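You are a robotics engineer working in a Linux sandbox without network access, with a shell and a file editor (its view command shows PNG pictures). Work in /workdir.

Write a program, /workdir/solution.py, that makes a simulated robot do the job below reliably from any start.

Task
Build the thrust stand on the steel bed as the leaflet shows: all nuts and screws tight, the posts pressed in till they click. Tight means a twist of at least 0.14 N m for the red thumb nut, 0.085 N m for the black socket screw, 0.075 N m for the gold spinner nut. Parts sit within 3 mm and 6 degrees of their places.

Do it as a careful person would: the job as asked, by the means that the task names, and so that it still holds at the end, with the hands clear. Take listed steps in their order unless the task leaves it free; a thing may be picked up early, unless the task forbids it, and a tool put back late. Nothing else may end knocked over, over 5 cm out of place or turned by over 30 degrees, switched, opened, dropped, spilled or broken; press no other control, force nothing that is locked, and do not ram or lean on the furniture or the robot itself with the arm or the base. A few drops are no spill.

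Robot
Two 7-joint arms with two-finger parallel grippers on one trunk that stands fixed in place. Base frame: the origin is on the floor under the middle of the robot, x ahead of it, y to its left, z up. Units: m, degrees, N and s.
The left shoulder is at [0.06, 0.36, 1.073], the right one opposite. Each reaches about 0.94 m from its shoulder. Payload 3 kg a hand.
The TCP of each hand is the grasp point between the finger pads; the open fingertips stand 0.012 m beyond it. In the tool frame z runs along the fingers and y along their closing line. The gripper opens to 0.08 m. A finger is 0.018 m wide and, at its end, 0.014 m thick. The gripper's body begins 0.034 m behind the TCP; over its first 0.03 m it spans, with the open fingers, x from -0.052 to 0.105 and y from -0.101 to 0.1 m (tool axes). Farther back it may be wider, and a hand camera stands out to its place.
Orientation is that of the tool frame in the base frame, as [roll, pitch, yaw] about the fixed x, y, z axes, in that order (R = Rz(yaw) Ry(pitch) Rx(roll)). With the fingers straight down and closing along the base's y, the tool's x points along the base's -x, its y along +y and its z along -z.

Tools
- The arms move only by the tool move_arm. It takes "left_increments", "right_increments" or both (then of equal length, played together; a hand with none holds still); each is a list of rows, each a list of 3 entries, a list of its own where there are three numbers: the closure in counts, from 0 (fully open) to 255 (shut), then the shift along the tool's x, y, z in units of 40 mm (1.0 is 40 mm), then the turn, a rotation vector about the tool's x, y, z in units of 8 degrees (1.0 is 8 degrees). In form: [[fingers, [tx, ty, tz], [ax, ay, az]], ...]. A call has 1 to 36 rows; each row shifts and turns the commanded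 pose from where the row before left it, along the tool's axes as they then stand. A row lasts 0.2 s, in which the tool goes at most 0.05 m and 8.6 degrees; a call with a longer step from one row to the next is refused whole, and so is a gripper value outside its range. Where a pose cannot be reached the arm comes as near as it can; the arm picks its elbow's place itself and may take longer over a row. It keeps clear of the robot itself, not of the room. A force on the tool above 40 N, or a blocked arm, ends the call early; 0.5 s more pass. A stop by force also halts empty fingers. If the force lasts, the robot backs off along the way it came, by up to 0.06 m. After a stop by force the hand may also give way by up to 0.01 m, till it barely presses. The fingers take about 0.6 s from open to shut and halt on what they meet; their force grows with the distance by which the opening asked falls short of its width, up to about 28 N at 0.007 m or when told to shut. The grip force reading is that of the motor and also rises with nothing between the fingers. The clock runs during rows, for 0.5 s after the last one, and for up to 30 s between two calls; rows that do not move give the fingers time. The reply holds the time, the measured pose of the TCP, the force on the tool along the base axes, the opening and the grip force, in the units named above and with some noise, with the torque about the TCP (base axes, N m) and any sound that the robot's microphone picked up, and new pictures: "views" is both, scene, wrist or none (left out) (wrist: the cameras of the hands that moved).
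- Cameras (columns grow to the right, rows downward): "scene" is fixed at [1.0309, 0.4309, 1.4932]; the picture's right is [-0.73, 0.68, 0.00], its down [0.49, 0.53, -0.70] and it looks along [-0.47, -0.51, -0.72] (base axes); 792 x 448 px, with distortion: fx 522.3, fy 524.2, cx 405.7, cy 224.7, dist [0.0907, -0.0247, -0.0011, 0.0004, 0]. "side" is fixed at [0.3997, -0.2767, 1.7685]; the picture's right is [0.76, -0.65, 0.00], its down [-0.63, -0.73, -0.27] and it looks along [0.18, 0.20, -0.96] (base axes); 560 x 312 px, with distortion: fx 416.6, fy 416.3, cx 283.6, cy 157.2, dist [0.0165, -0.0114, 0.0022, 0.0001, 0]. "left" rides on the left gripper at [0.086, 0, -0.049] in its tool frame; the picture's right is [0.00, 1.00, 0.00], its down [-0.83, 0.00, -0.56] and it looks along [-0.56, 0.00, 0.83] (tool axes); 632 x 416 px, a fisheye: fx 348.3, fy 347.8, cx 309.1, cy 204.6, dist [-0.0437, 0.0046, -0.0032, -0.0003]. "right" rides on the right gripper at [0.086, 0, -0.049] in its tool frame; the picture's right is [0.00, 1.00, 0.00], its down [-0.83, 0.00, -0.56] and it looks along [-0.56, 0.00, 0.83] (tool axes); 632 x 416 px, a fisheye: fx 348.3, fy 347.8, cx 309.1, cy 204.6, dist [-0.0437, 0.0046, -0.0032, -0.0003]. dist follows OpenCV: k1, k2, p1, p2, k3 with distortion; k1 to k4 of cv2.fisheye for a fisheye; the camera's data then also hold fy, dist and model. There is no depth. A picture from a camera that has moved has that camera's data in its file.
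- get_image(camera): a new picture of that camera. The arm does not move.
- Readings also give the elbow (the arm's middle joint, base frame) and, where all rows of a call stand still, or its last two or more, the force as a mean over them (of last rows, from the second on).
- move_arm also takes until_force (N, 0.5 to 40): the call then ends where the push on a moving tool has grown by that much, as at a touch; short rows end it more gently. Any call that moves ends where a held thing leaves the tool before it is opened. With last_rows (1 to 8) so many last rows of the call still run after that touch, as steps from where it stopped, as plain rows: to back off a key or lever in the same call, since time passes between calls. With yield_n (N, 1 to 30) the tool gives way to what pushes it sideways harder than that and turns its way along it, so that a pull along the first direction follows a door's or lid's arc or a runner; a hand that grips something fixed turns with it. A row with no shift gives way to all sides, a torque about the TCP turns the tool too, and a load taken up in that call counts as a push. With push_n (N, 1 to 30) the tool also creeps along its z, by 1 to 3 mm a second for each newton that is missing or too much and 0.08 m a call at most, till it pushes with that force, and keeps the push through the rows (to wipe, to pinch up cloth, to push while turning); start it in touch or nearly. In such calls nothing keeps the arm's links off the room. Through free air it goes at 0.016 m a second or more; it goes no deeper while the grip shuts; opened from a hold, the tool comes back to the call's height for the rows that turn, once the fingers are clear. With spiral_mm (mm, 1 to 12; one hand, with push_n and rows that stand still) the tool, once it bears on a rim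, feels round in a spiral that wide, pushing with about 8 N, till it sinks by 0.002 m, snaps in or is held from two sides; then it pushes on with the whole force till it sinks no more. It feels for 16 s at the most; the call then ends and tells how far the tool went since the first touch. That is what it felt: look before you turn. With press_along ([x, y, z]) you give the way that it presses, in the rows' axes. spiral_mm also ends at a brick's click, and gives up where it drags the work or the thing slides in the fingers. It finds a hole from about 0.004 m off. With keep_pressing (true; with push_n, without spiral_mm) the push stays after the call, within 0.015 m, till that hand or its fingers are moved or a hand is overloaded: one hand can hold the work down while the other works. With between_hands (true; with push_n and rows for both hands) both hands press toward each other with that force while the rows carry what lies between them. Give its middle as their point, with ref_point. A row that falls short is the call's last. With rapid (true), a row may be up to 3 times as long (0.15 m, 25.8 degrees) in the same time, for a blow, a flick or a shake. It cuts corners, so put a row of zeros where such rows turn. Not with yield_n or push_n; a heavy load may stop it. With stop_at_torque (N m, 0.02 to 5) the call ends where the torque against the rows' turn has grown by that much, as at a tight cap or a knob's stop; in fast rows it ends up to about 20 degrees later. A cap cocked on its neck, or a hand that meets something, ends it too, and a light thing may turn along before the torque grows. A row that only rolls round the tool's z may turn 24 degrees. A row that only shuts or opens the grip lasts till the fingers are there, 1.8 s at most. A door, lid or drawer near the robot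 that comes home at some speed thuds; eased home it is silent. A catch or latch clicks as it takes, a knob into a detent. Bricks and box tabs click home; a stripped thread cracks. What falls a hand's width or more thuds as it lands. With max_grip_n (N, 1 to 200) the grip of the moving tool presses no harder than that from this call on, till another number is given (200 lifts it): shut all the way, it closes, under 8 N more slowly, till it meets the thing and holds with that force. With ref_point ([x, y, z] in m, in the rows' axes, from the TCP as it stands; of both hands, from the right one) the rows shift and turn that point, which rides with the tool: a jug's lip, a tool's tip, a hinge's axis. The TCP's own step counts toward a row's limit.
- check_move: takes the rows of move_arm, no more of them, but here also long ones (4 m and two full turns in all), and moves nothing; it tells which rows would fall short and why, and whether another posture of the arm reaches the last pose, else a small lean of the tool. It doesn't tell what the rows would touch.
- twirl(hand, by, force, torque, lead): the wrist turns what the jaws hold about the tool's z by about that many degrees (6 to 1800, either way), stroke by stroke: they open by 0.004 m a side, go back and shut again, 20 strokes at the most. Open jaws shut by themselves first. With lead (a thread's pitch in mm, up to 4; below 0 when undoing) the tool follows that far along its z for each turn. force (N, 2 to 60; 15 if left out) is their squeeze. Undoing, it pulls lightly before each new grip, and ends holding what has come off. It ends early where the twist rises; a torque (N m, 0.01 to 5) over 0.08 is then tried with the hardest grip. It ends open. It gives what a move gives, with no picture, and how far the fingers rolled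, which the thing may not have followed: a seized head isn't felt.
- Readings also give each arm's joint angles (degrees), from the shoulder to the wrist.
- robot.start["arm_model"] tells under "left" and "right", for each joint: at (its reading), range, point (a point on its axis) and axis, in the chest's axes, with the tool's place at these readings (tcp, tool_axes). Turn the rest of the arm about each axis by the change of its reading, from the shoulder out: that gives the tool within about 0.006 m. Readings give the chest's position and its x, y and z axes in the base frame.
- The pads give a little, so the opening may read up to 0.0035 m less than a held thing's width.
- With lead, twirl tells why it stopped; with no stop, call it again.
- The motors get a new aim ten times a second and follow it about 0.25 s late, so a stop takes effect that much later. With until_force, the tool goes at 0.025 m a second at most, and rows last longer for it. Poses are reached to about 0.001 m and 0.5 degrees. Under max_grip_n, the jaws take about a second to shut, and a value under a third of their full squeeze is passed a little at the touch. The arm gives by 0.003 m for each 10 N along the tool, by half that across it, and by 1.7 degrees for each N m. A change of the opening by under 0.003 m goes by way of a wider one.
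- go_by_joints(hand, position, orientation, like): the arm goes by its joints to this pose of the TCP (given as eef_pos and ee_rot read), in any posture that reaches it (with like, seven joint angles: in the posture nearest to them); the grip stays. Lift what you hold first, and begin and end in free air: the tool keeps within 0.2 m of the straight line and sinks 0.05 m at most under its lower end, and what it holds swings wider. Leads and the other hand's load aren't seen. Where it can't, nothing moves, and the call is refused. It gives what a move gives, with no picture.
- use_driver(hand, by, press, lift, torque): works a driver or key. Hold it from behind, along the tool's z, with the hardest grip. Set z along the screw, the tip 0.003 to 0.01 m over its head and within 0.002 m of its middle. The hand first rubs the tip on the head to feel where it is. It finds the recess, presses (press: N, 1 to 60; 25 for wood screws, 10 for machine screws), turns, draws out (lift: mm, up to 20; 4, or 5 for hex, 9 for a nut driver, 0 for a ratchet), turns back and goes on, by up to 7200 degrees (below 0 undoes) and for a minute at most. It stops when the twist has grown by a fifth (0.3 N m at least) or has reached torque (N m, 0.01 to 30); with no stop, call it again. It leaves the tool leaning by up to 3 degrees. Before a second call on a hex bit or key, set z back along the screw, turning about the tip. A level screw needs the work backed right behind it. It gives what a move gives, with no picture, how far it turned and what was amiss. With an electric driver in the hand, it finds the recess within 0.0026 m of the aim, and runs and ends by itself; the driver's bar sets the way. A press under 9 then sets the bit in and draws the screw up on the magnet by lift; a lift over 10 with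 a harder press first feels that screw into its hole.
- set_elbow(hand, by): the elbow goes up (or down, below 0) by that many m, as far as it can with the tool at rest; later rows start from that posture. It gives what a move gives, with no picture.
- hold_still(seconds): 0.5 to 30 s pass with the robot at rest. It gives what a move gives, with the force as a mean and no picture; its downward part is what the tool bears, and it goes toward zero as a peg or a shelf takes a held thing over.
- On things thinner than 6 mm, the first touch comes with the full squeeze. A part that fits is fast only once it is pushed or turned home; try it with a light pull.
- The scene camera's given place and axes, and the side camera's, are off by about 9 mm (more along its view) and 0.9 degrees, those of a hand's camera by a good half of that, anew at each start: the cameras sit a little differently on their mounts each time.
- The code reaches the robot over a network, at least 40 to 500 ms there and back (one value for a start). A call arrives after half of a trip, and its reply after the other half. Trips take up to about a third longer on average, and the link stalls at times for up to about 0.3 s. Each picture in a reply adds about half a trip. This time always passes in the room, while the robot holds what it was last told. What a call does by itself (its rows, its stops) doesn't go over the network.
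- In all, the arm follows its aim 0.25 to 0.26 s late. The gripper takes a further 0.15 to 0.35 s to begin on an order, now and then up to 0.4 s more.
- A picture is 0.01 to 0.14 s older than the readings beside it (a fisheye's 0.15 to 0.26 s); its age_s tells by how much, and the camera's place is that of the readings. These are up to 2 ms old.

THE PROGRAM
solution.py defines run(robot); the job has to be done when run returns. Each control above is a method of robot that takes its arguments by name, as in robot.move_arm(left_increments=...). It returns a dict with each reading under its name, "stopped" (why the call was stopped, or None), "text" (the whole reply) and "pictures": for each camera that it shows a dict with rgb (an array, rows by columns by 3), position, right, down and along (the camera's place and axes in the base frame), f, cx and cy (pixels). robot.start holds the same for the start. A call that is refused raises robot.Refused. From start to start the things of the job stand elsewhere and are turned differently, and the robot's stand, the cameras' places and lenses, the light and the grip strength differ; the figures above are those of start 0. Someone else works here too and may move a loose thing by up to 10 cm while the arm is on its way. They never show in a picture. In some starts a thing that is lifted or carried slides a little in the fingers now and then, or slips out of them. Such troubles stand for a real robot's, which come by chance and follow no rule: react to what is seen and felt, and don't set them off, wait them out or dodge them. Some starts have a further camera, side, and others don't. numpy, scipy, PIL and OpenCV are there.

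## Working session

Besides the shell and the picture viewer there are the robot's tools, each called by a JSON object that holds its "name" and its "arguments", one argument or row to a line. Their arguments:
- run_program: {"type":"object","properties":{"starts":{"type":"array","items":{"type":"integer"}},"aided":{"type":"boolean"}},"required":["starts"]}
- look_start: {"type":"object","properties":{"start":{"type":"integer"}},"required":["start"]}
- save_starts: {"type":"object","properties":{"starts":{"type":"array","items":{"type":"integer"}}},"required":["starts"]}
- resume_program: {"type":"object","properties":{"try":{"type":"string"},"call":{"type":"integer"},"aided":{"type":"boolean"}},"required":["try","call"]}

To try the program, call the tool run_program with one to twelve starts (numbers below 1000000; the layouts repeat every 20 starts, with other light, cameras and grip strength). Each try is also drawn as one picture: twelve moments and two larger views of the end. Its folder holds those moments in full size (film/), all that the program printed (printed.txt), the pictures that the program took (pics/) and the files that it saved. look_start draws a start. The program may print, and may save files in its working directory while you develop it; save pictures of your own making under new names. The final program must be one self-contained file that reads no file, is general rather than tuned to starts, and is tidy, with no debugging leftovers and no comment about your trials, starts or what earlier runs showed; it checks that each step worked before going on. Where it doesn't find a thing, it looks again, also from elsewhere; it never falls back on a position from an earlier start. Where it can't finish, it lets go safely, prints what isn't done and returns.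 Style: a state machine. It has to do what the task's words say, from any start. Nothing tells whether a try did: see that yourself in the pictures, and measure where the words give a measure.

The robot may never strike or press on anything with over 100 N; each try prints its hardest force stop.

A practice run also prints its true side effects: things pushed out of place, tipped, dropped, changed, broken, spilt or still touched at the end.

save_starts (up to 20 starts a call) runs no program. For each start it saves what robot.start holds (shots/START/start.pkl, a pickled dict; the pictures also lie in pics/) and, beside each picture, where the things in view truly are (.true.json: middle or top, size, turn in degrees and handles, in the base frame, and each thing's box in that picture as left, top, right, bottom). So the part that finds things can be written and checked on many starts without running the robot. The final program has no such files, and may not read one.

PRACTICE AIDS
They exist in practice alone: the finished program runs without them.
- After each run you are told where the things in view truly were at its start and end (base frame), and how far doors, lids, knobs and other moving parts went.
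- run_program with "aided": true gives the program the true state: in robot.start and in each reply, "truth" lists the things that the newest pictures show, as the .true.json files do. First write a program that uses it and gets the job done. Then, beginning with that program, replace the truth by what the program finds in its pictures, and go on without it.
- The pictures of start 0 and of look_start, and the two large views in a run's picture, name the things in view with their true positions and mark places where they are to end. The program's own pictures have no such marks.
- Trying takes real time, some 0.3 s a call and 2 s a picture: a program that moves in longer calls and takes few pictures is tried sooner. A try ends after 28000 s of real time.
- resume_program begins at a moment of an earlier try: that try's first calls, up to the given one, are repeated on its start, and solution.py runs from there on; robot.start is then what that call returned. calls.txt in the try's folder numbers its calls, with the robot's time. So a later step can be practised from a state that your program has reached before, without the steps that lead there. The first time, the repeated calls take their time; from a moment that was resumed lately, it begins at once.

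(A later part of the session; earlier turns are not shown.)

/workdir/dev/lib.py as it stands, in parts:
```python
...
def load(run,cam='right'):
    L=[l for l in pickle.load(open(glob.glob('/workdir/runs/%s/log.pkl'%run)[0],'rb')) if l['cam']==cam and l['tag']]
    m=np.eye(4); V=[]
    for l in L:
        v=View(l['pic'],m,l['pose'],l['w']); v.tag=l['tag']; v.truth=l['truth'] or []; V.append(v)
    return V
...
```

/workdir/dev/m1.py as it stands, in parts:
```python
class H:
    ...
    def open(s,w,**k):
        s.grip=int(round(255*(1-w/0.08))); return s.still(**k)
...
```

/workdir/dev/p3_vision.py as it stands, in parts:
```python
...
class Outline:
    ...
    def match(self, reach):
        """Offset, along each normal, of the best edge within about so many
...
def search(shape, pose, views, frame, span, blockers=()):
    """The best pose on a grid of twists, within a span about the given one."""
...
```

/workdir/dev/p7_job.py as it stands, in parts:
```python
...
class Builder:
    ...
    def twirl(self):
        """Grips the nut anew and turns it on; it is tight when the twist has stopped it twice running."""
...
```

View /workdir/runs/014_start11/film.png

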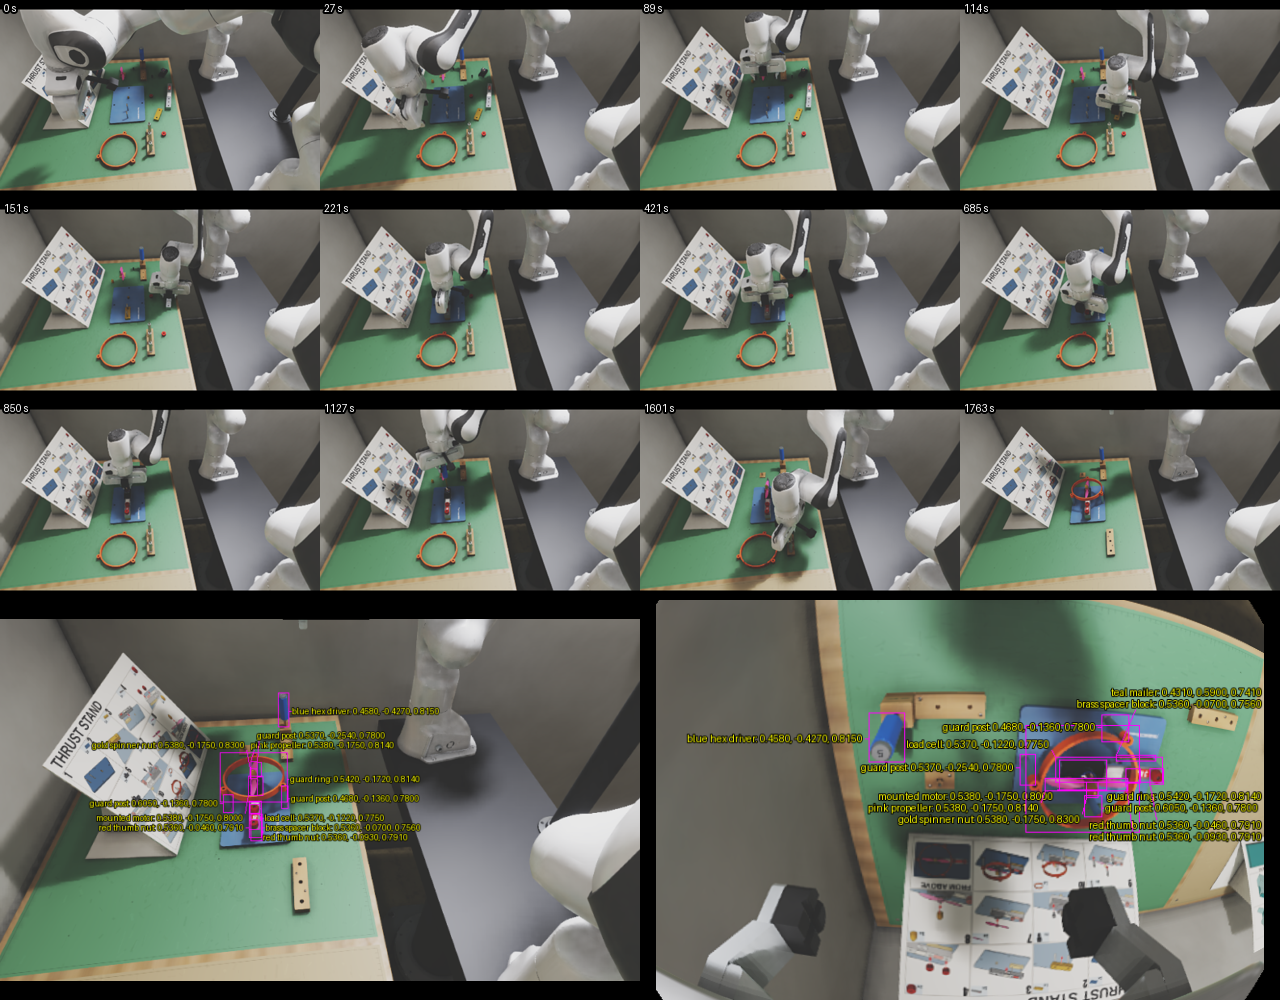

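```bash
cd /workdir/dev; cat o.sh lg.sh; grep -v "settle\|^      " ../runs/014_start11/out.txt | cut -c1-170 | sed -n '60,200p'
```

```text
#!/bin/bash
# o.sh RUN_startS from_call to_call : trace without the survey list
awk -v a=${2:-0} -v b=${3:-99999} '{ if (match($0,/#[0-9]+/)) n=substr($0,RSTART+1,RLENGTH-1)+0; if (n>=a && n<=b) print }' /workdir/runs/$1/out.txt | grep -v '^      \|NEXT_STEP\|RECOVER' | sed -e 's/ cpu[0-9.]*//; s/^ *//; s/truelean/tl/; s/contact//; s/ roll0//' | cut -c1-${4:-170}
#!/bin/bash
# compact log view: lg.sh RUN_startS from to width
sed -n "${2:-1},${3:-\$}p" /workdir/runs/$1/log.txt | sed -e "s/'right_increments': //; s/'left_increments': /L /; s/'hand': 'right', //; s/'position.*'like': [^]]*]//; s/move_arm //; s/the commanded pose is now the measured one//; s/'//g; s/, /,/g; s/press_along: \[[^]]*\]//; s/ \[[0-9]*\] / /; s/; the commanded pose now lies[^|]*//; s/the force on the tool changed by as much as was asked/TOUCH/g; s/ (right hand)//g; s/STOP stopped in row [0-9]*: \(.\{20\}\)[^|]*stopped in row/STOP/" | { if [ -z "$Q" ]; then sed -e 's/ q\[[^]]*\]//; s/ M\[[^]]*\]//'; else cat; fi; } | cut -c1-${4:-420}
    #175 in hand 0.83 moved(-0.0,0.1,0.2) turned 0.0 thumb err(0.1,-0.1,-0.7) yaw0.0 truelean0
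#175 t467 cpu34 CARRY thumb nut sb0.0
    #177 in hand 0.87 moved(-0.0,-0.1,-0.1) turned 0.0 thumb err(-0.1,0.4,-0.8) yaw0.0 truelean0
#177 t471 cpu34 SET_IN thumb nut sb0.0
#188 t488 cpu34 CHECK thumb nut sb0.0
    #189 holder 0.86 (537.1,-45.2,788.3 y0.3 l3.3) rel (0.1,0.1,4.5 y90.1 l3.3) thumb err(0.4,0.7,-1.8) yaw0.0 truelean0
    #189 holder 0.89 (537.0,-45.4,789.0 y0.3 l1.1) rel (0.2,0.0,5.3 y90.0 l1.1) thumb err(0.1,0.5,-1.0) yaw0.0 truelean0
    #189 holder 0.86 (536.9,-45.3,789.7 y0.2 l2.3) rel (0.1,-0.1,5.9 y90.0 l2.3) thumb err(-0.1,0.4,-0.4) yaw0.0 truelean0
#189 t489 cpu35 TWIRL thumb nut sb0.0
#199 t564 cpu35 CHECK thumb nut sb0.0
    #200 holder 0.84 (536.6,-45.8,786.8 y0.4 l0.2) rel (-0.1,-0.0,3.1 y90.0 l0.2) thumb err(0.6,0.2,-0.2) yaw0.0 truelean0
    #200 holder 0.84 (536.6,-45.8,786.8 y0.4 l0.2) rel (-0.1,-0.1,3.1 y90.0 l0.2) thumb err(0.6,0.2,-0.2) yaw0.0 truelean0
    #200 holder 0.32 (536.7,-45.9,794.6 y0.4 l0.1) rel (-0.0,-0.0,10.8 y90.0 l0.1) thumb err(0.7,0.1,7.6) yaw0.0 truelean0
#200 t564 cpu35 TWIRL thumb nut sb0.0
#211 t639 cpu35 CHECK thumb nut sb0.0
    #212 holder 0.81 (536.7,-45.9,783.9 y0.4 l0.9) rel (-0.0,-0.0,0.2 y90.0 l0.9) thumb err(-0.4,0.2,-1.1) yaw0.0 truelean0
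    #212 holder 0.76 (536.7,-45.8,784.7 y0.4 l3.3) rel (-0.1,0.0,1.0 y90.0 l3.3) thumb err(-0.3,0.6,-0.3) yaw0.0 truelean0
    #212 holder 0.35 (536.6,-45.9,794.6 y0.4 l0.9) rel (-0.0,-0.1,10.8 y90.0 l0.9) thumb err(-0.5,0.1,9.6) yaw0.0 truelean0
#212 t640 cpu35 TWIRL thumb nut sb0.0
#224 t688 cpu35 CHECK thumb nut sb0.0
    #225 holder 0.91 (536.4,-45.3,783.2 y0.3 l0.2) rel (0.1,0.1,-0.5 y90.0 l0.2) thumb err(0.4,0.7,-0.8) yaw0.0 truelean0
    #225 holder 0.82 (536.2,-45.3,784.2 y0.3 l2.8) rel (0.1,-0.1,0.5 y90.0 l2.8) thumb err(0.1,0.4,0.2) yaw0.0 truelean0
    #225 holder 0.26 (536.3,-45.2,791.5 y0.3 l4.4) rel (0.1,-0.1,7.7 y90.0 l4.4) thumb err(0.2,0.3,7.4) yaw0.0 truelean0
#225 t689 cpu36 TWIRL thumb nut sb0.0
#236 t727 cpu36 CHECK thumb nut sb0.0
    #237 holder 0.88 (536.6,-45.3,783.2 y0.3 l0.9) rel (0.1,0.2,-0.6 y90.0 l0.9) thumb err(-0.3,0.7,-0.8) yaw0.0 truelean0
    #237 holder 0.74 (536.5,-45.4,784.3 y0.3 l3.8) rel (0.2,0.1,0.6 y90.0 l3.8) thumb err(-0.5,0.2,0.3) yaw0.0 truelean0
    #237 holder 0.23 (536.3,-45.1,794.8 y0.3 l0.6) rel (-0.1,-0.0,11.1 y90.0 l0.6) thumb err(-0.8,1.0,10.8) yaw0.0 truelean0
#237 t728 cpu36 NEXT_STEP thumb nut sb0.0
#242 t737 cpu37 GRIP motor sb0.0
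    grasp right tool(342.7,-368.1,758.5 y58.9 l15.0) roll0 contact[0. 0. 7.] open48 cpu1.5
    grasp right tool(342.7,-368.2,758.5 y58.6 l15.0) roll0 contact[0. 0. 7.] open48 cpu1.3
    #255 in hand 0.63 moved(0.2,0.4,0.1) turned 0.3 motor err(-0.1,-0.5,0.1) yaw-0.4 truelean0
#255 t760 cpu40 CARRY motor sb0.0
    #257 in hand 0.65 moved(-0.1,-0.3,0.2) turned 0.1 motor err(-0.2,-0.1,-0.1) yaw-0.5 truelean0
#257 t765 cpu40 SET_IN motor sb0.0
#264 t775 cpu40 CHECK motor sb0.0
    #265 holder 0.79 (538.8,-174.6,775.5 y90.6 l0.4) rel (-0.0,0.4,-0.2 y179.9 l0.4) motor err(-0.2,0.5,-0.5) yaw-0.4 truelean0
#265 t776 cpu41 NEXT_STEP motor sb0.0
#265 t776 cpu41 GRIP screw sb0.0
    grasp right tool(408.7,-340.4,760.7 y-15.0 l5.0) roll0 contact[0. 0. 4.] open26 cpu0.5
    grasp right tool(409.1,-340.1,760.7 y-15.0 l5.0) roll0 contact[0. 0. 4.] open26 cpu0.5
    #278 in hand 0.63 moved(0.1,0.1,0.2) turned 0.0 screw err(0.3,0.5,0.1) yaw0.0 truelean0
#278 t798 cpu42 CARRY screw sb0.0
    #281 in hand 0.58 moved(0.1,0.1,-0.3) turned 0.1 screw err(0.5,-0.2,-0.3) yaw0.0 truelean0
#281 t804 cpu43 SET_IN screw sb0.0
#291 t816 cpu43 CHECK screw sb0.0
#292 t816 cpu43 NEXT_STEP screw sb0.0
#292 t816 cpu43 GRIP screw sb0.0
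    grasp right tool(515.0,-421.9,760.7 y-30.0 l5.0) roll0 contact[0. 0. 4.] open26 cpu0.8
    grasp right tool(515.1,-421.9,760.7 y-22.5 l5.0) roll0 contact[0. 0. 4.] open26 cpu0.6
    #306 in hand 0.83 moved(0.1,0.1,0.2) turned 0.0 screw err(-0.3,0.0,-0.5) yaw0.0 truelean0
#306 t838 cpu44 CARRY screw sb0.0
    #309 in hand 0.67 moved(0.1,0.0,0.1) turned 0.0 screw err(0.2,-0.0,0.2) yaw0.0 truelean0
#309 t846 cpu45 SET_IN screw sb0.0
#316 t856 cpu45 CHECK screw sb0.0
#317 t857 cpu45 NEXT_STEP screw sb0.0
#317 t857 cpu45 GRIP driver sb0.0
    grasp right tool(458.4,-427.0,860.7 y30.2 l0.0) roll0 contact[0. 0. 4.] open39 cpu0.0
    #319 holder 0.76 (457.9,-427.0,743.3 y-89.0 l0.3) rel  driver err(-0.4,-0.1,-0.2) yaw1.0 truelean0
    grasp right tool(457.4,-427.1,860.3 y31.0 l0.3) roll0 contact[0. 0. 4.] open39 cpu0.0
    #329 in hand 0.40 moved(0.2,0.2,0.3) turned 0.3 driver err(0.1,0.3,-0.7) yaw0.3 truelean0
#329 t875 cpu46 DRIVE driver sb0.0
    #333 in hand 0.55 moved(0.1,-0.1,0.2) turned 0.1 driver err(0.3,-0.4,0.2) yaw0.9 truelean0
#347 t1057 cpu46 DRIVE driver sb0.0
    #350 in hand 0.79 moved(0.5,0.1,0.2) turned 0.5 driver err(0.4,-0.4,-0.8) yaw0.0 truelean0
#368 t1285 cpu47 DRIVE driver sb0.0
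#368 t1285 cpu47 CARRY driver sb0.0
    #371 in hand 0.45 moved(-0.1,-0.2,0.1) turned 0.2 driver err(0.5,0.3,-0.9) yaw-0.5 truelean1
#371 t1291 cpu47 SET_IN driver sb0.0
#382 t1308 cpu47 CHECK driver sb0.0
    #383 holder 0.60 (457.9,-427.1,744.1 y-89.9 l0.7) rel (0.0,0.1,0.3 y0.0 l0.7) driver err(-0.8,-0.5,0.6) yaw0.1 truelean0
#383 t1308 cpu47 NEXT_STEP driver sb0.0
#383 t1308 cpu47 GRIP propeller sb0.0
    grasp right tool(577.5,-376.3,765.2 y101.9 l10.0) roll0 contact[0. 0. 4.] open30 cpu0.1
    grasp right tool(577.8,-376.4,765.2 y102.0 l10.0) roll0 contact[0. 0. 4.] open30 cpu0.0
    #395 in hand 0.63 moved(0.3,-0.1,0.2) turned 1.1 propeller err(0.1,-0.3,-0.1) yaw-0.8 truelean0
#395 t1328 cpu48 CARRY propeller sb0.0
    #397 in hand 0.73 moved(0.1,0.1,0.2) turned 0.3 propeller err(0.0,-0.3,-0.4) yaw-0.2 truelean1
#397 t1332 cpu48 SET_IN propeller sb0.0
#408 t1345 cpu48 CHECK propeller sb0.0
    #409 holder 0.85 (537.8,-175.0,810.3 y92.5 l1.1) rel (-0.2,-0.2,0.5 y-178.0 l1.1) propeller err(-0.2,0.1,0.8) yaw-0.5 truelean0
#409 t1346 cpu48 NEXT_STEP propeller sb0.0
#409 t1346 cpu48 GRIP spinner nut sb0.0
    grasp right tool(629.3,-319.9,753.2 y22.5 l0.0) roll0 contact[0. 0. 4.] open32 cpu0.1
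    grasp right tool(629.8,-319.2,753.2 y22.5 l0.0) roll0 contact[0. 0. 4.] open32 cpu0.1
    #422 in hand 0.54 moved(0.0,0.1,0.2) turned 0.0 spinner err(0.8,0.4,-0.4) yaw0.0 truelean0
#422 t1366 cpu49 CARRY spinner nut sb0.0
    #424 in hand 0.48 moved(0.1,0.0,0.2) turned 0.0 spinner err(0.0,0.9,-0.1) yaw0.0 truelean0
#424 t1370 cpu49 SET_IN spinner nut sb0.0
#433 t1442 cpu49 CHECK spinner nut sb0.0
    #434 holder 0.76 (538.1,-175.2,820.9 y23.1 l0.6) rel (0.1,0.1,2.2 y112.5 l0.6) spinner err(0.3,-0.2,-0.1) yaw0.0 truelean0
    #434 holder 0.76 (538.2,-175.1,821.2 y23.1 l0.9) rel (-0.0,0.1,2.5 y112.5 l0.9) spinner err(0.3,-0.1,0.2) yaw0.0 truelean0
#434 t1442 cpu50 TWIRL spinner nut sb0.0
#443 t1523 cpu50 CHECK spinner nut sb0.0
    #444 holder 0.79 (538.2,-175.0,819.3 y23.1 l0.4) rel (-0.1,0.1,0.6 y112.5 l0.4) spinner err(0.1,-0.0,0.3) yaw0.0 truelean0
    #444 holder 0.79 (538.1,-175.0,819.7 y23.0 l1.5) rel (-0.1,-0.0,0.9 y112.5 l1.5) spinner err(-0.1,0.2,0.7) yaw0.0 truelean0
#444 t1524 cpu50 TWIRL spinner nut sb0.0
#454 t1547 cpu50 CHECK spinner nut sb0.0
    #455 holder 0.79 (537.7,-175.6,819.5 y22.9 l0.6) rel (-0.2,0.1,0.8 y112.5 l0.6) spinner err(-0.3,-0.5,0.5) yaw0.0 truelean0
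    #455 holder 0.78 (537.6,-175.6,819.9 y22.9 l2.0) rel (-0.2,0.1,1.2 y112.5 l2.0) spinner err(-0.6,-0.2,0.9) yaw0.0 truelean0
#455 t1548 cpu50 NEXT_STEP spinner nut sb0.0
#455 t1548 cpu50 GRIP post sb0.0
    grasp right tool(441.6,45.0,796.7 y-29.7 l0.0) roll0 contact[0. 0. 4.] open29 cpu0.1
    #458 holder 0.80 (439.8,45.1,746.1 y90.0 l0.3) rel  post err(-0.1,-0.1,0.1) yaw0.0 truelean0
    grasp right tool(440.0,44.9,797.1 y-30.0 l0.3) roll0 contact[0. 0. 4.] open29 cpu0.1
    #468 in hand 0.73 moved(0.1,0.0,0.4) turned 0.1 post err(0.1,0.4,-0.3) yaw0.0 truelean0
#468 t1567 cpu51 CARRY post sb0.0
    #472 in hand 0.77 moved(0.0,0.2,0.0) turned 0.4 post err(-0.1,0.4,-0.3) yaw0.0 truelean0
#472 t1574 cpu51 SET_IN post sb0.0
#483 t1588 cpu51 CHECK post sb0.0
    #484 holder 0.66 (536.5,-254.0,742.1 y60.0 l0.6) rel (0.1,-0.3,0.4 y150.0 l0.6) post err(-0.4,-0.4,0.1) yaw0.0 truelean0
#484 t1589 cpu52 NEXT_STEP post sb0.0
#484 t1589 cpu52 GRIP post sb0.0
    grasp right tool(439.9,90.3,796.7 y-30.0 l0.0) roll0 contact[0. 0. 4.] open29 cpu0.1
    #487 holder 0.85 (440.1,89.8,745.1 y90.0 l0.7) rel  post err(0.5,-0.4,-0.9) yaw0.0 truelean0
    grasp right tool(440.7,89.5,796.1 y-30.0 l0.7) roll0 contact[0. 0. 4.] open29 cpu0.1
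    #494 in hand 0.76 moved(-0.2,0.2,0.9) turned 0.6 post err(0.4,-0.1,-0.0) yaw0.0 truelean0
#494 t1606 cpu52 CARRY post sb0.0
    #497 in hand 0.81 moved(0.0,0.0,-0.1) turned 0.1 post err(0.1,0.3,-0.7) yaw0.0 truelean1
#497 t1612 cpu53 SET_IN post sb0.0
#506 t1624 cpu53 CHECK post sb0.0
    #507 holder 0.80 (604.3,-135.3,742.6 y97.5 l0.4) rel (0.4,-0.2,0.9 y-172.5 l0.4) post err(-0.6,0.5,0.6) yaw0.0 truelean0
#507 t1625 cpu53 NEXT_STEP post sb0.0
#507 t1625 cpu53 GRIP post sb0.0
    grasp right tool(440.0,134.6,796.7 y15.0 l0.0) roll0 contact[0. 0. 4.] open29 cpu0.1
    #509 holder 0.78 (440.0,134.9,745.3 y90.0 l0.9) rel  post err(0.6,0.1,-0.7) yaw0.0 truelean0
    grasp right tool(440.8,135.2,796.3 y15.0 l0.9) roll0 contact[0. 0. 4.] open29 cpu0.1
    #519 in hand 0.74 moved(0.5,0.1,0.7) turned 2.1 post err(0.8,-0.2,-0.5) yaw0.0 truelean0
#519 t1643 cpu54 CARRY post sb0.0
    #522 in hand 0.70 moved(0.0,0.2,0.1) turned 0.1 post err(0.7,0.4,-0.0) yaw0.0 truelean1
#522 t1648 cpu54 SET_IN post sb0.0
#533 t1663 cpu54 CHECK post sb0.0
    #534 holder 0.75 (467.7,-135.8,742.3 y75.0 l0.4) rel (0.7,0.0,0.6 y165.0 l0.4) post err(-0.1,0.1,0.3) yaw0.0 truelean0
#534 t1663 cpu54 NEXT_STEP post sb0.0
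#534 t1663 cpu54 GRIP guard ring sb0.0
    grasp right tool(547.1,184.2,754.7 y16.3 l0.0) roll0 contact[0. 0. 4.] open20 cpu0.1
    grasp right tool(546.9,184.3,754.7 y16.3 l0.0) roll0 contact[0. 0. 4.] open20 cpu0.1
    #546 in hand 0.78 moved(0.1,0.3,-0.3) turned 0.4 guard ring err(1.1,-0.2,0.0) yaw0.3 truelean0
#546 t1682 cpu55 CARRY guard ring sb0.0
    #548 in hand 0.74 moved(0.2,0.3,0.1) turned 0.2 guard ring err(0.8,-0.3,-0.8) yaw-0.1 truelean0
```

```bash
cd /workdir/runs; for s in 4 11 13 17; do echo $s $(tail -1 014_start$s/log.txt | cut -c1-20) $(stat -c '%w %y' 014_start$s/log.txt | cut -c12-19,48-55); done; for s in 0 2 6 9 10 11 13 17 18 1 3 5; do [ -d 013_start$s ] && echo $s $(tail -1 013_start$s/log.txt | cut -c1-20) $(stat -c '%w %y' 013_start$s/log.txt | cut -c12-19,47-55); done; cd ../dev; python3 - <<'E'
import re,collections
T=collections.Counter(); N=collections.Counter(); S=collections.Counter(); p=0; pc=0
for l in open('/workdir/runs/014_start11/log.txt'):
    m=re.match(r'#\d+ \[(\d+)\] (\w+)',l); t=int(m.group(1)); k=m.group(2)+(' view' if 'views' in l else '')+(' guarded' if 'until_force' in l else '')+(' push' if 'push_n' in l else '')
    c=re.search(r' t([\d.]+) p',l); c=float(c.group(1)) if c else pc
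    T[k]+=t-p; N[k]+=1; S[k]+=c-pc; p=t; pc=c
for k in T: print(k,N[k],'real',T[k],'sim',round(S[k]))
E
./o.sh 014_start11 548 700 | grep -v settle
```

```text
4 #672 [2769] move_arm 00:51:5601:38:05
11 #598 [2581] move_arm 00:51:5601:34:57
13 #916 [4150] move_arm 00:51:5402:01:03
17 #630 [2379] move_arm 00:51:5401:31:34
0 #473 [1546] move_arm 23:40:57 00:06:43
6 #330 [1116] move_arm 23:41:46 00:00:22
9 #486 [1583] move_arm 23:41:41 00:08:04
10 #478 [1577] move_arm 23:41:43 00:08:00
13 #163 [496] move_arm 23:40:54 23:49:10
17 #148 [396] move_arm 23:40:55 23:47:31
18 #214 [779] move_arm 23:41:48 23:54:47
5 #296 [851] move_arm 23:40:55 23:55:06
move_arm 323 real 481 sim 497
set_elbow 39 real 44 sim 43
move_arm view 88 real 178 sim 70
move_arm guarded 122 real 281 sim 256
move_arm push 8 real 49 sim 24
twirl 11 real 733 sim 496
use_driver 7 real 815 sim 377
#548 in hand 0.74 moved(0.2,0.3,0.1) turned 0.2 guard ring err(0.8,-0.3,-0.8) yaw-0.1 tl0
#548 t1687 SET_IN guard ring sb0.0
#559 t1702 CHECK guard ring sb0.0
#560 holder 0.83 (537.1,-174.8,805.3 y30.1 l0.2) rel (0.3,0.6,0.1 y120.0 l0.2) guard ring err(0.9,0.5,-0.7) yaw0.1 tl0
#560 t1703 PRESS guard ring sb0.0
#592 t1749 CHECK guard ring sb0.0
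#593 holder 0.88 (537.2,-174.8,805.0 y30.1 l0.1) rel (0.3,0.7,-0.3 y120.1 l0.1) guard ring err(1.0,0.5,-1.0) yaw0.1 tl0
#593 t1750 INSPECT guard ring sb0.0
#597 holder 0.68 (537.9,-175.1,808.9 y92.5 l1.2) rel (0.5,1.4,3.7 y-177.6 l1.2) propeller err(-0.0,-0.1,-0.6) yaw0.5 tl0
#597 holder 0.85 (536.8,-174.8,805.5 y30.0 l0.2) rel (0.2,0.3,0.3 y119.9 l0.2) guard ring err(0.6,0.6,-0.5) yaw-0.0 tl0
END t1763
```

```bash
cd /workdir/dev; grep -h "twirl\|use_driver\|set_elbow\|heard" ../runs/014_start11/log.txt | sed -e "s/'hand': 'right', //; s/the commanded pose is now the measured one//; s/'//g; s/, /,/g; s/ \[[0-9]*\] / /; s/ r\[[^]]*\]//; s/ M\[[^]]*\]//; s/right_increments: //; s/press_along: \[[^]]*\]//" | cut -c1-330
```

```text
#2 set_elbow {hand: left,by: 0.2} q[-40,-38,-6,142,-4,75,-44] t6.9 p[0.2993,0.6198,1.1488] F[0.4,0.3,0.3] w0.0799 gf0.2  left hand out of reach,approached as far as the arm can: row 1
#10 set_elbow {by: 0.2} q[26,26,20,100,10,73,42] t22.4 p[0.4458,0.0894,0.956] F[0.0,0.3,-0.2] w0.0800 gf0.0  right hand out of reach,approached as far as the arm can: row 1
#12 set_elbow {by: 0.2} q[26,26,20,100,10,73,42] t24.1 p[0.4457,0.0894,0.9559] F[0.1,0.0,0.5] w0.0800 gf0.0  right hand out of reach,approached as far as the arm can: row 1
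#22 set_elbow {by: 0.2} q[-2,21,16,136,47,25,60] t67.2 p[0.539,-0.2126,0.8164] F[0.5,0.5,1.0] w0.0800 gf0.2  right hand out of reach,approached as far as the arm can: row 1
#24 set_elbow {by: 0.2} q[-2,21,16,136,47,25,60] t69.0 p[0.539,-0.2126,0.8165] F[0.1,0.0,-0.5] w0.0800 gf0.0  right hand out of reach,approached as far as the arm can: row 1
#30 set_elbow {by: 0.2} q[13,28,16,121,-38,52,-32] t83.7 p[0.5386,-0.1456,0.8156] F[0.7,-1.0,0.0] w0.0800 gf0.0  right hand out of reach,approached as far as the arm can: row 1
#32 set_elbow {by: 0.2} q[13,28,16,121,-38,52,-32] t85.5 p[0.5386,-0.1456,0.8156] F[0.8,0.0,0.2] w0.0800 gf0.1  right hand out of reach,approached as far as the arm can: row 1
#34 set_elbow {by: 0.2} q[-9,15,26,136,-12,31,-63] t88.5 p[0.5388,-0.2046,0.8649] F[0.5,0.9,-0.3] w0.0800 gf0.1  right hand out of reach,approached as far as the arm can: row 1
#36 set_elbow {by: 0.2} q[-9,15,26,136,-12,31,-63] t90.3 p[0.5388,-0.2047,0.8649] F[1.0,0.5,0.0] w0.0800 gf0.1  right hand out of reach,approached as far as the arm can: row 1
#38 set_elbow {by: 0.2} q[-7,16,24,141,-51,17,-106] t95.2 p[0.5275,-0.1768,0.8494] F[0.6,0.4,0.2] w0.0800 gf0.0  right hand out of reach,approached as far as the arm can: row 1
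#40 set_elbow {by: 0.2} q[-7,16,24,141,-51,17,-106] t97.5 p[0.5275,-0.1768,0.8494] F[-0.6,0.0,0.3] w0.0800 gf0.1  right hand out of reach,approached as far as the arm can: row 1
#42 set_elbow {by: 0.2} q[11,14,28,146,-18,23,-14] t102.6 p[0.3958,-0.0562,0.8298] F[-0.5,-0.5,0.3] w0.0402 gf0.1  right hand out of reach,approached as far as the arm can: row 1
#54 set_elbow {by: 0.2} q[14,19,24,145,-23,19,-10] t118.3 p[0.3962,-0.0558,0.8039] F[-0.7,-0.2,-1.0] w0.0232 gf34.0  right hand out of reach,approached as far as the arm can: row 1
#56 set_elbow {by: 0.2} q[16,22,14,126,-10,33,-52] t122.2 p[0.5374,-0.0694,0.8516] F[-0.2,0.5,-0.9] w0.0232 gf33.9  right hand out of reach,approached as far as the arm can: row 1
#66 set_elbow {by: 0.2} q[16,26,14,125,-11,31,-51] t138.9 p[0.5387,-0.0685,0.8296] F[-0.9,0.3,-0.7] w0.0395 gf0.1  right hand out of reach,approached as far as the arm can: row 1
#91 set_elbow {by: 0.2} q[35,22,16,133,-13,27,32] t186.8 p[0.3761,0.0546,0.8253] F[-0.5,-0.5,0.3] w0.0360 gf0.1  right hand out of reach,approached as far as the arm can: row 1
#93 set_elbow {by: 0.2} q[35,22,16,133,-13,27,32] t188.8 p[0.3761,0.0546,0.8253] F[-0.4,0.6,-0.1] w0.0360 gf0.1  right hand out of reach,approached as far as the arm can: row 1
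#95 set_elbow {by: 0.2} q[37,22,14,132,-12,27,39] t191.2 p[0.3815,0.0576,0.8244] F[0.2,0.0,-0.1] w0.0360 gf0.0  right hand out of reach,approached as far as the arm can: row 1
#126 twirl {by: 1800,force: 30,lead: 1.0,torque: 0.2} q[53,29,-22,126,23,29,119] t296.9 p[0.5376,-0.0931,0.8033] F[0.4,0.0,0.1] w0.0308 gf0.0  fingers rolled: 990.0 | strokes: 7
#130 set_elbow {by: 0.2} q[63,24,-33,127,23,35,119] t301.6 p[0.5373,-0.0919,0.8525] F[0.1,0.7,0.5] w0.0317 gf0.0  right hand out of reach,approached as far as the arm can: row 1
#132 set_elbow {by: 0.2} q[54,22,-24,128,16,33,78] t305.1 p[0.5387,-0.0945,0.8531] F[0.0,0.1,0.5] w0.0317 gf0.1  right hand out of reach,approached as far as the arm can: row 1
#139 twirl {by: 1800,force: 30,lead: 1.0,torque: 0.2} q[59,31,-28,126,31,30,119] t373.3 p[0.5372,-0.093,0.8] F[-1.2,0.1,0.4] w0.0313 gf0.0  fingers rolled: 950.0 | strokes: 6
#143 set_elbow {by: 0.2} q[70,27,-40,127,31,36,119] t377.3 p[0.5371,-0.092,0.8502] F[-0.4,-0.3,-0.9] w0.0313 gf0.1  right hand out of reach,approached as far as the arm can: row 1
#145 set_elbow {by: 0.2} q[55,22,-24,128,17,33,78] t381.2 p[0.5374,-0.0936,0.8495] F[-0.2,0.0,0.5] w0.0313 gf0.0  right hand out of reach,approached as far as the arm can: row 1
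#150 twirl {by: 1800,force: 30,lead: 1.0,torque: 0.2} q[14,28,14,127,-14,26,-54] t420.8 p[0.5371,-0.0931,0.7985] F[-0.2,-0.6,0.6] w0.0308 gf0.0 STOP the twist at the wrist rose to the torque asked for fingers rolled: 258.0 | strokes: 4 | stopped: the twist at the wrist rose to the torque asked for
#159 twirl {by: 1800,force: 30,lead: 1.0,torque: 0.2} q[14,28,14,127,-14,26,-49] t443.4 p[0.537,-0.0922,0.7994] F[0.6,0.1,0.2] w0.0298 gf0.2 STOP the twist at the wrist rose to the torque asked for fingers rolled: 2.0 | strokes: 2 | stopped: the twist at the wrist rose to the torque asked for
#163 set_elbow {by: 0.2} q[12,21,16,128,-11,32,-51] t448.4 p[0.5366,-0.0909,0.8497] F[-0.4,-0.3,-0.1] w0.0317 gf0.1  right hand out of reach,approached as far as the arm can: row 1
#197 twirl {by: 1800,force: 30,lead: 1.0,torque: 0.2} q[56,32,-22,121,22,31,119] t561.1 p[0.5365,-0.0454,0.8013] F[-1.5,-0.6,0.2] w0.0309 gf0.1  fingers rolled: 1030.0 | strokes: 7
#201 set_elbow {by: 0.2} q[64,27,-30,122,22,36,119] t565.6 p[0.5359,-0.0454,0.8502] F[0.0,-1.0,-0.4] w0.0317 gf0.0  right hand out of reach,approached as far as the arm can: row 1
#203 set_elbow {by: 0.2} q[45,24,-11,123,8,34,88] t569.2 p[0.5369,-0.045,0.8535] F[0.0,-0.4,-1.0] w0.0317 gf0.0  right hand out of reach,approached as far as the arm can: row 1
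#209 twirl {by: 1800,force: 30,lead: 1.0,torque: 0.2} q[54,32,-19,122,22,29,119] t636.3 p[0.5366,-0.0457,0.7989] F[0.4,0.1,-0.1] w0.0309 gf0.1  fingers rolled: 940.0 | strokes: 6
#213 set_elbow {by: 0.2} q[61,26,-28,123,22,35,119] t641.4 p[0.5365,-0.0455,0.8496] F[0.5,-0.4,-0.4] w0.0316 gf0.0  right hand out of reach,approached as far as the arm can: row 1
#215 set_elbow {by: 0.2} q[37,24,-4,123,2,34,92] t645.2 p[0.5375,-0.0463,0.8495] F[-0.9,-0.5,-0.1] w0.0316 gf0.2  right hand out of reach,approached as far as the arm can: row 1
#222 twirl {by: 1800,force: 30,lead: 1.0,torque: 0.2} q[19,31,13,122,-14,29,-22] t685.1 p[0.5362,-0.0459,0.7983] F[1.3,0.0,0.5] w0.0309 gf0.1 STOP the twist at the wrist rose to the torque asked for fingers rolled: 224.0 | strokes: 4 | stopped: the twist at the wrist rose to the torque asked for
#226 set_elbow {by: 0.2} q[18,24,16,123,-12,34,-23] t690.1 p[0.5359,-0.0453,0.8479] F[0.1,-0.1,0.0] w0.0319 gf0.1  right hand out of reach,approached as far as the arm can: row 1
#228 set_elbow {by: 0.2} q[18,24,15,123,-11,34,-19] t692.4 p[0.5359,-0.0456,0.8494] F[0.0,-0.5,0.5] w0.0319 gf0.1  right hand out of reach,approached as far as the arm can: row 1
#234 twirl {by: 1800,force: 30,lead: 1.0,torque: 0.2} q[17,31,15,122,-16,29,-27] t724.4 p[0.5366,-0.0459,0.7993] F[0.7,-0.4,0.0] w0.0297 gf0.1 STOP the twist at the wrist rose to the torque asked for fingers rolled: 170.0 | strokes: 4 | stopped: the twist at the wrist rose to the torque asked for
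#238 set_elbow {by: 0.2} q[15,24,18,123,-13,34,-29] t729.1 p[0.5353,-0.0463,0.8495] F[-1.5,0.4,0.4] w0.0317 gf0.1  right hand out of reach,approached as far as the arm can: row 1
#331 set_elbow {by: 0.2} q[9,3,14,131,-1,46,-36] t879.6 p[0.5399,-0.1535,0.9699] F[-0.3,0.2,-0.7] w0.0225 gf34.4  right hand out of reach,approached as far as the arm can: row 1
#342 use_driver {by: 3600,press: 10,lift: 5,torque: 0.13} q[23,8,0,133,1,38,88] t943.1 p[0.5357,-0.1517,0.9182] F[-0.3,-0.2,-0.9] w0.0225 gf34.2  turned: 121.0
#344 use_driver {by: 3600,press: 10,lift: 5,torque: 0.13} q[27,9,-4,132,1,40,88] t994.3 p[0.5381,-0.1506,0.9157] F[-0.4,-0.2,-1.0] w0.0225 gf34.1  turned: 747.0
#346 use_driver {by: 3600,press: 10,lift: 5,torque: 0.13} q[26,10,-2,133,0,37,64] t1056.1 p[0.5362,-0.1499,0.9074] F[0.8,0.7,-0.7] w0.0227 gf33.7 STOP the twist has grown turned: 753.0 | stopped: the twist has grown
#361 use_driver {by: 3600,press: 10,lift: 5,torque: 0.13} q[24,7,-5,135,1,39,81] t1127.2 p[0.5379,-0.1969,0.9181] F[0.3,0.1,-0.8] w0.0227 gf33.9  turned: 341.0
#363 use_driver {by: 3600,press: 10,lift: 5,torque: 0.13} q[24,7,-6,136,2,38,81] t1181.8 p[0.5378,-0.1995,0.9158] F[-0.2,0.1,-0.2] w0.0227 gf33.9  turned: 551.0
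#365 use_driver {by: 3600,press: 10,lift: 5,torque: 0.13} q[24,7,-6,136,2,38,88] t1236.3 p[0.5385,-0.1988,0.9149] F[0.0,0.1,-0.6] w0.0227 gf34.4  turned: 121.0
#367 use_driver {by: 3600,press: 10,lift: 5,torque: 0.13} q[23,8,-5,136,1,36,69] t1283.8 p[0.5376,-0.199,0.9072] F[-0.6,-0.2,1.9] w0.0227 gf33.9 STOP the twist has grown turned: 356.0 | stopped: the twist has grown
#370 set_elbow {by: 0.2} q[11,-11,-21,154,-8,37,-34] t1290.3 p[0.4603,-0.4267,0.9328] F[-0.7,-0.1,-0.7] w0.0227 gf34.3  right hand out of reach,approached as far as the arm can: row 1
#384 set_elbow {by: 0.2} q[10,-10,-21,155,-7,34,-34] t1309.7 p[0.457,-0.4287,0.9192] F[0.2,0.1,-0.5] w0.0387 gf0.0  right hand out of reach,approached as far as the arm can: row 1
#411 set_elbow {by: 0.2} q[19,27,-14,122,12,32,-27] t1351.2 p[0.6277,-0.3206,0.824] F[-0.1,-0.3,0.1] w0.0322 gf0.1  right hand out of reach,approached as far as the arm can: row 1
#431 twirl {by: 1800,force: 30,lead: 0.8,torque: 0.12} q[54,22,-31,134,24,29,119] t1439.5 p[0.5383,-0.1749,0.8337] F[-0.2,0.1,-0.4] w0.0248 gf0.1  fingers rolled: 1060.0 | strokes: 7
#435 set_elbow {by: 0.2} q[76,18,-54,134,24,37,119] t1443.7 p[0.5381,-0.1744,0.8939] F[0.3,-0.1,0.0] w0.0318 gf0.1  right hand out of reach,approached as far as the arm can: row 1
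#437 set_elbow {by: 0.2} q[53,13,-31,135,12,34,87] t1447.3 p[0.5383,-0.1755,0.885] F[0.3,0.9,-0.9] w0.0279 gf0.1  right hand out of reach,approached as far as the arm can: row 1
#441 twirl {by: 1800,force: 30,lead: 0.8,torque: 0.12} q[33,19,-12,134,9,28,47] t1520.8 p[0.5378,-0.1751,0.8337] F[0.4,0.0,0.0] w0.0245 gf0.0 STOP the twist at the wrist rose to the torque asked for fingers rolled: 892.0 | strokes: 7 | stopped: the twist at the wrist rose to the torque asked for
#452 twirl {by: 1800,force: 30,lead: 0.8,torque: 0.12} q[35,19,-13,134,9,28,57] t1544.9 p[0.5384,-0.1758,0.8356] F[-0.4,0.4,-0.6] w0.0247 gf0.0 STOP the twist at the wrist rose to the torque asked for fingers rolled: 2.0 | strokes: 2 | stopped: the twist at the wrist rose to the torque asked for
#456 set_elbow {by: 0.2} q[36,12,-15,135,6,34,59] t1549.4 p[0.5373,-0.1752,0.885] F[-0.4,0.3,0.0] w0.0278 gf0.0  right hand out of reach,approached as far as the arm can: row 1
#470 set_elbow {by: 0.2} q[31,7,-19,140,4,34,69] t1572.2 p[0.5355,-0.2569,0.8962] F[-0.3,-0.7,0.3] w0.0122 gf34.2  right hand out of reach,approached as far as the arm can: row 1
#481 move_arm {4 rows g255,push_n: 20,,spiral_mm: 3} q[30,23,-15,138,16,20,61] t1585.7 p[0.5369,-0.2546,0.7928] F[-0.4,0.4,0.4] w0.0122 gf33.7 STOP stopped in row 4 (right hand): it sank and bears again,or is held from two sides;  the right tool went since the first touch: [0.0,-0.0002,-0.0009] | heard: snap | stopped in row 4 (
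#485 set_elbow {by: 0.2} q[33,14,-20,140,10,27,66] t1590.2 p[0.5372,-0.2552,0.851] F[0.5,0.6,0.2] w0.0292 gf0.0  right hand out of reach,approached as far as the arm can: row 1
#504 move_arm {4 rows g255,push_n: 20,} q[30,33,-7,118,8,28,40] t1620.6 p[0.6051,-0.1357,0.7923] F[-7.1,-3.0,21.8] w0.0120 gf34.4  heard: snap
#531 move_arm {4 rows g255,push_n: 20,,spiral_mm: 3} q[30,20,-1,142,4,20,26] t1660.4 p[0.4691,-0.1361,0.7934] F[0.6,-0.1,-0.1] w0.0123 gf33.4 STOP stopped in row 4 (right hand): it sank and bears again,or is held from two sides;  the right tool went since the first touch: [0.0006,-0.0006,-0.006] | heard: snap | stopped in row 4 
#554 move_arm {9 rows g255,until_force: 3.0} q[24,19,5,136,-4,26,2] t1694.5 p[0.5007,-0.1138,0.828] F[-0.2,-0.1,0.3] w0.0032 gf33.6 STOP stopped in row 5 (right hand): the force on the tool changed by as much as was asked; the commanded pose now lies on the rows line,as far along as the tool got heard: pop,pop | stopped in row 5
#555 move_arm {6 rows g255,until_force: 3.0} q[24,20,4,136,-4,25,2] t1696.4 p[0.5003,-0.1132,0.819] F[0.0,-0.4,0.2] w0.0032 gf33.9 STOP stopped in row 6 (right hand): the force on the tool changed by as much as was asked; the commanded pose now lies on the rows line,as far along as the tool got heard: pop | stopped in row 6 (rig
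#557 move_arm {4 rows g255,push_n: 9,} q[24,20,4,136,-4,25,2] t1699.0 p[0.5006,-0.114,0.819] F[-3.1,-1.9,10.3] w0.0032 gf34.0  heard: snap,snap
#568 move_arm {25 rows g255,until_force: 11.25} q[19,28,3,118,-3,35,-5] t1715.2 p[0.6059,-0.1349,0.8345] F[0.1,-0.6,-0.3] w0.0000 gf25.0 STOP stopped in row 13 (right hand): the force on the tool changed by as much as was asked; the commanded pose now lies on the rows line,as far along as the tool got heard: pop | stopped in row
#578 move_arm {24 rows g255,until_force: 11.25} q[22,13,6,144,-3,23,0] t1728.8 p[0.469,-0.1357,0.8345] F[0.4,0.1,0.7] w0.0000 gf25.6 STOP stopped in row 11 (right hand): the force on the tool changed by as much as was asked; the commanded pose now lies on the rows line,as far along as the tool got heard: snap | stopped in row 11
#588 move_arm {25 rows g255,until_force: 11.25} q[14,16,-2,140,2,25,11] t1743.1 p[0.5372,-0.2539,0.8345] F[-0.1,1.3,0.7] w0.0000 gf24.8 STOP stopped in row 11 (right hand): the force on the tool changed by as much as was asked; the commanded pose now lies on the rows line,as far along as the tool got heard: snap | stopped in row
```

```bash
cd /workdir/dev; cat > tw2.py <<'E'
import pickle,sys,re,glob
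import numpy as np
def recs(run):
    f=open('/workdir/runs/%s/pics.pk'%run,'rb'); R=[]
    while True:
        try: d=pickle.load(f)
        except Exception: return R
        d.pop('pic'); R.append(d)
if __name__=='__main__':
  for run in sorted(glob.glob('/workdir/runs/'+sys.argv[1])):
    run=run.split('/')[-1]; R=recs(run); print(run)
    for l in open('/workdir/runs/%s/log.txt'%run):
        m=re.match(r'#(\d+) \[\d+\] twirl.*lead\': (-?[\d.]+).* p\[([^\]]*)\].*fingers rolled: (-?[\d.]+)',l)
        if not m: continue
        n=int(m.group(1)); p=np.array(eval(m.group(3))); nm='thumb' if abs(float(m.group(2)))==1 else 'spinner'
        def at(d):
            T=[t for t in d['truth'] if nm in t['name'] and np.hypot(*(np.array(t['centre'])-p)[:2])<.008]
            P=[t for t in d['truth'] if 'propeller' in t['name']]
            return (T[0]['yaw'],T[0]['centre'][2],P[0]['yaw'] if P and nm=='spinner' else '') if T else None
        a=[at(d) for d in R if d['n']<n][-1:]; b=[at(d) for d in R if d['n']>n][:1]
        print('  #%d %s rolled %s %s'%(n,nm,m.group(4),'STOP' if 'STOP' in l else ''),a,b)
E
python3 tw2.py '014*'; python3 -c "
from tw2 import *
R=recs('014_start11'); print([t for t in R[-1]['truth'] if 'spinner' in t['name'] or 'post' in t['name']][:2])"
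```

```text
014_start11
  #126 thumb rolled 990.0  [(-12.0, 0.797, '')] [(88.0, 0.794, '')]
  #139 thumb rolled 950.0  [(88.0, 0.794, '')] [(-143.0, 0.792, '')]
  #150 thumb rolled 258.0 STOP [(-143.0, 0.792, '')] [(-42.0, 0.791, '')]
  #159 thumb rolled 2.0 STOP [(-42.0, 0.791, '')] [(-44.0, 0.791, '')]
  #197 thumb rolled 1030.0  [(-76.0, 0.797, '')] [(-25.0, 0.794, '')]
  #209 thumb rolled 940.0  [(-25.0, 0.794, '')] [(124.0, 0.792, '')]
  #222 thumb rolled 224.0 STOP [(124.0, 0.792, '')] [(-99.0, 0.791, '')]
  #234 thumb rolled 170.0 STOP [(-99.0, 0.791, '')] [(-94.0, 0.791, '')]
  #431 spinner rolled 1060.0  [(111.0, 0.871, -87.0)] [(137.0, 0.832, -87.0)]
  #441 spinner rolled 892.0 STOP [(137.0, 0.832, -87.0)] [(-54.0, 0.83, -88.0)]
  #452 spinner rolled 2.0 STOP [(-54.0, 0.83, -88.0)] [(-57.0, 0.83, -88.0)]
014_start13
  #322 thumb rolled 990.0  [(75.0, 0.797, '')] [(166.0, 0.794, '')]
  #335 thumb rolled 950.0  [(166.0, 0.794, '')] [(-65.0, 0.792, '')]
  #345 thumb rolled 234.0 STOP [(-65.0, 0.792, '')] [(61.0, 0.791, '')]
  #356 thumb rolled 569.0  [(61.0, 0.791, '')] [(58.0, 0.791, '')]
  #367 thumb rolled 123.0 STOP [(58.0, 0.791, '')] [(57.0, 0.791, '')]
  #377 thumb rolled 230.0 STOP [(57.0, 0.791, '')] [(55.0, 0.791, '')]
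  #409 thumb rolled 1000.0  [(69.0, 0.797, '')] [(155.0, 0.794, '')]
  #422 thumb rolled 940.0  [(155.0, 0.794, '')] [(-59.0, 0.792, '')]
  #435 thumb rolled 249.0 STOP [(-59.0, 0.792, '')] [(50.0, 0.791, '')]
  #448 thumb rolled 201.0 STOP [(50.0, 0.791, '')] [(55.0, 0.791, '')]
  #698 spinner rolled 1090.0  [(32.0, 0.869, -88.0)] [(22.0, 0.832, -88.0)]
  #711 spinner rolled 892.0 STOP [(22.0, 0.832, -88.0)] [(-149.0, 0.83, -88.0)]
  #722 spinner rolled -300.0  [(-149.0, 0.83, -88.0)] [(-149.0, 0.83, -88.0)]
  #723 spinner rolled 249.0 STOP [(-149.0, 0.83, -88.0)] [(-149.0, 0.83, -88.0)]
014_start17
  #137 thumb rolled 1040.0  [(106.0, 0.797, '')] [(145.0, 0.794, '')]
  #149 thumb rolled 940.0  [(145.0, 0.794, '')] [(-71.0, 0.791, '')]
  #162 thumb rolled 173.0 STOP [(-71.0, 0.791, '')] [(79.0, 0.791, '')]
  #175 thumb rolled 2.0 STOP [(79.0, 0.791, '')] [(77.0, 0.791, '')]
  #215 thumb rolled 960.0  [(71.0, 0.797, '')] [(-170.0, 0.794, '')]
  #228 thumb rolled 950.0  [(-170.0, 0.794, '')] [(-36.0, 0.792, '')]
  #241 thumb rolled 310.0 STOP [(-36.0, 0.792, '')] [(8.0, 0.791, '')]
  #252 thumb rolled 664.0 STOP [(8.0, 0.791, '')] [(3.0, 0.791, '')]
014_start4
  #160 thumb rolled 1000.0  [(90.0, 0.797, '')] [(170.0, 0.794, '')]
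  #172 thumb rolled 940.0  [(170.0, 0.794, '')] [(-42.0, 0.792, '')]
  #181 thumb rolled 224.0 STOP [(-42.0, 0.792, '')] [(77.0, 0.791, '')]
  #188 thumb rolled 63.0 STOP [(77.0, 0.791, '')] [(72.0, 0.791, '')]
  #222 thumb rolled 1130.0  [(124.0, 0.797, '')] [(83.0, 0.794, '')]
  #232 thumb rolled 930.0  [(83.0, 0.794, '')] [(-122.0, 0.791, '')]
  #243 thumb rolled 111.0 STOP [(-122.0, 0.791, '')] [(106.0, 0.791, '')]
  #254 thumb rolled 1.0 STOP [(106.0, 0.791, '')] [(102.0, 0.791, '')]
  #470 spinner rolled 940.0  [(112.0, 0.869, -88.0)] [(-105.0, 0.833, -88.0)]
  #483 spinner rolled 930.0  [(-105.0, 0.833, -88.0)] [(44.0, 0.83, -88.0)]
  #496 spinner rolled 111.0 STOP [(44.0, 0.83, -88.0)] [(-68.0, 0.83, -88.0)]
  #507 spinner rolled 1.0 STOP [(-68.0, 0.83, -88.0)] [(-68.0, 0.83, -88.0)]
  #519 spinner rolled 0.0 STOP [(-68.0, 0.83, -88.0)] [(-68.0, 0.83, -88.0)]
[{'name': 'guard post', 'centre': [0.468, -0.136, 0.78], 'size': [0.016, 0.016, 0.076], 'yaw': -104.0, 'tilt': 0, 'foot_top_z': [0.743, 0.818]}, {'name': 'guard post', 'centre': [0.605, -0.136, 0.78], 'size': [0.016, 0.016, 0.076], 'yaw': -82.0, 'tilt': 0, 'foot_top_z': [0.743, 0.818]}]
```

```bash
cd /workdir/dev; grep -n '!!' ../runs/014_start*/out.txt | cut -c13-; ./o.sh 014_start13 0 60 | head -30
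```

```text
start13/out.txt:3:  !! #37 Trouble the views of the bed do not agree
start13/out.txt:7:  !! #83 Trouble the views of the bed do not agree
start13/out.txt:11:  !! #135 Trouble the views of the bed do not agree
start13/out.txt:15:  !! #185 Trouble the views of the bed do not agree
start13/out.txt:267:  !! #606 Trouble the screw is not tight yet
start13/out.txt:273:  !! #623 Trouble the screw is not tight yet
start13/out.txt:378:  !! #785 Trouble the post is not right down
start13/out.txt:390:  !! #797 Trouble the post is not right down
start13/out.txt:402:  !! #812 Trouble the post is not right down
start17/out.txt:37:  !! #70 Trouble the spacer did not go in
start17/out.txt:179:  !! #284 Trouble the screw is no longer where it was
start17/out.txt:283:  !! #460 Trouble the driver is not seen at its place
start17/out.txt:299:  !! #510 Trouble the driver can't be found
start17/out.txt:311:  !! #544 Trouble the driver can't be found
start17/out.txt:325:  !! #583 Trouble the driver can't be found
start17/out.txt:341:  !! #628 Trouble the driver can't be found
start4/out.txt:3:  !! #34 Trouble the views of the bed do not agree
start4/out.txt:207:  !! #364 Trouble the screw is not tight yet
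start4/out.txt:276:  !! #510 Trouble the spinner nut is not right down
start4/out.txt:305:  !! #537 Trouble the post touched something too early
#0 t0 PREPARE  sb0.0
#4 t10 SURVEY  sb0.0
!! #37 Trouble the views of the bed do not agree
#38 t106 PREPARE  sb1.0
#43 t119 SURVEY  sb1.0
```

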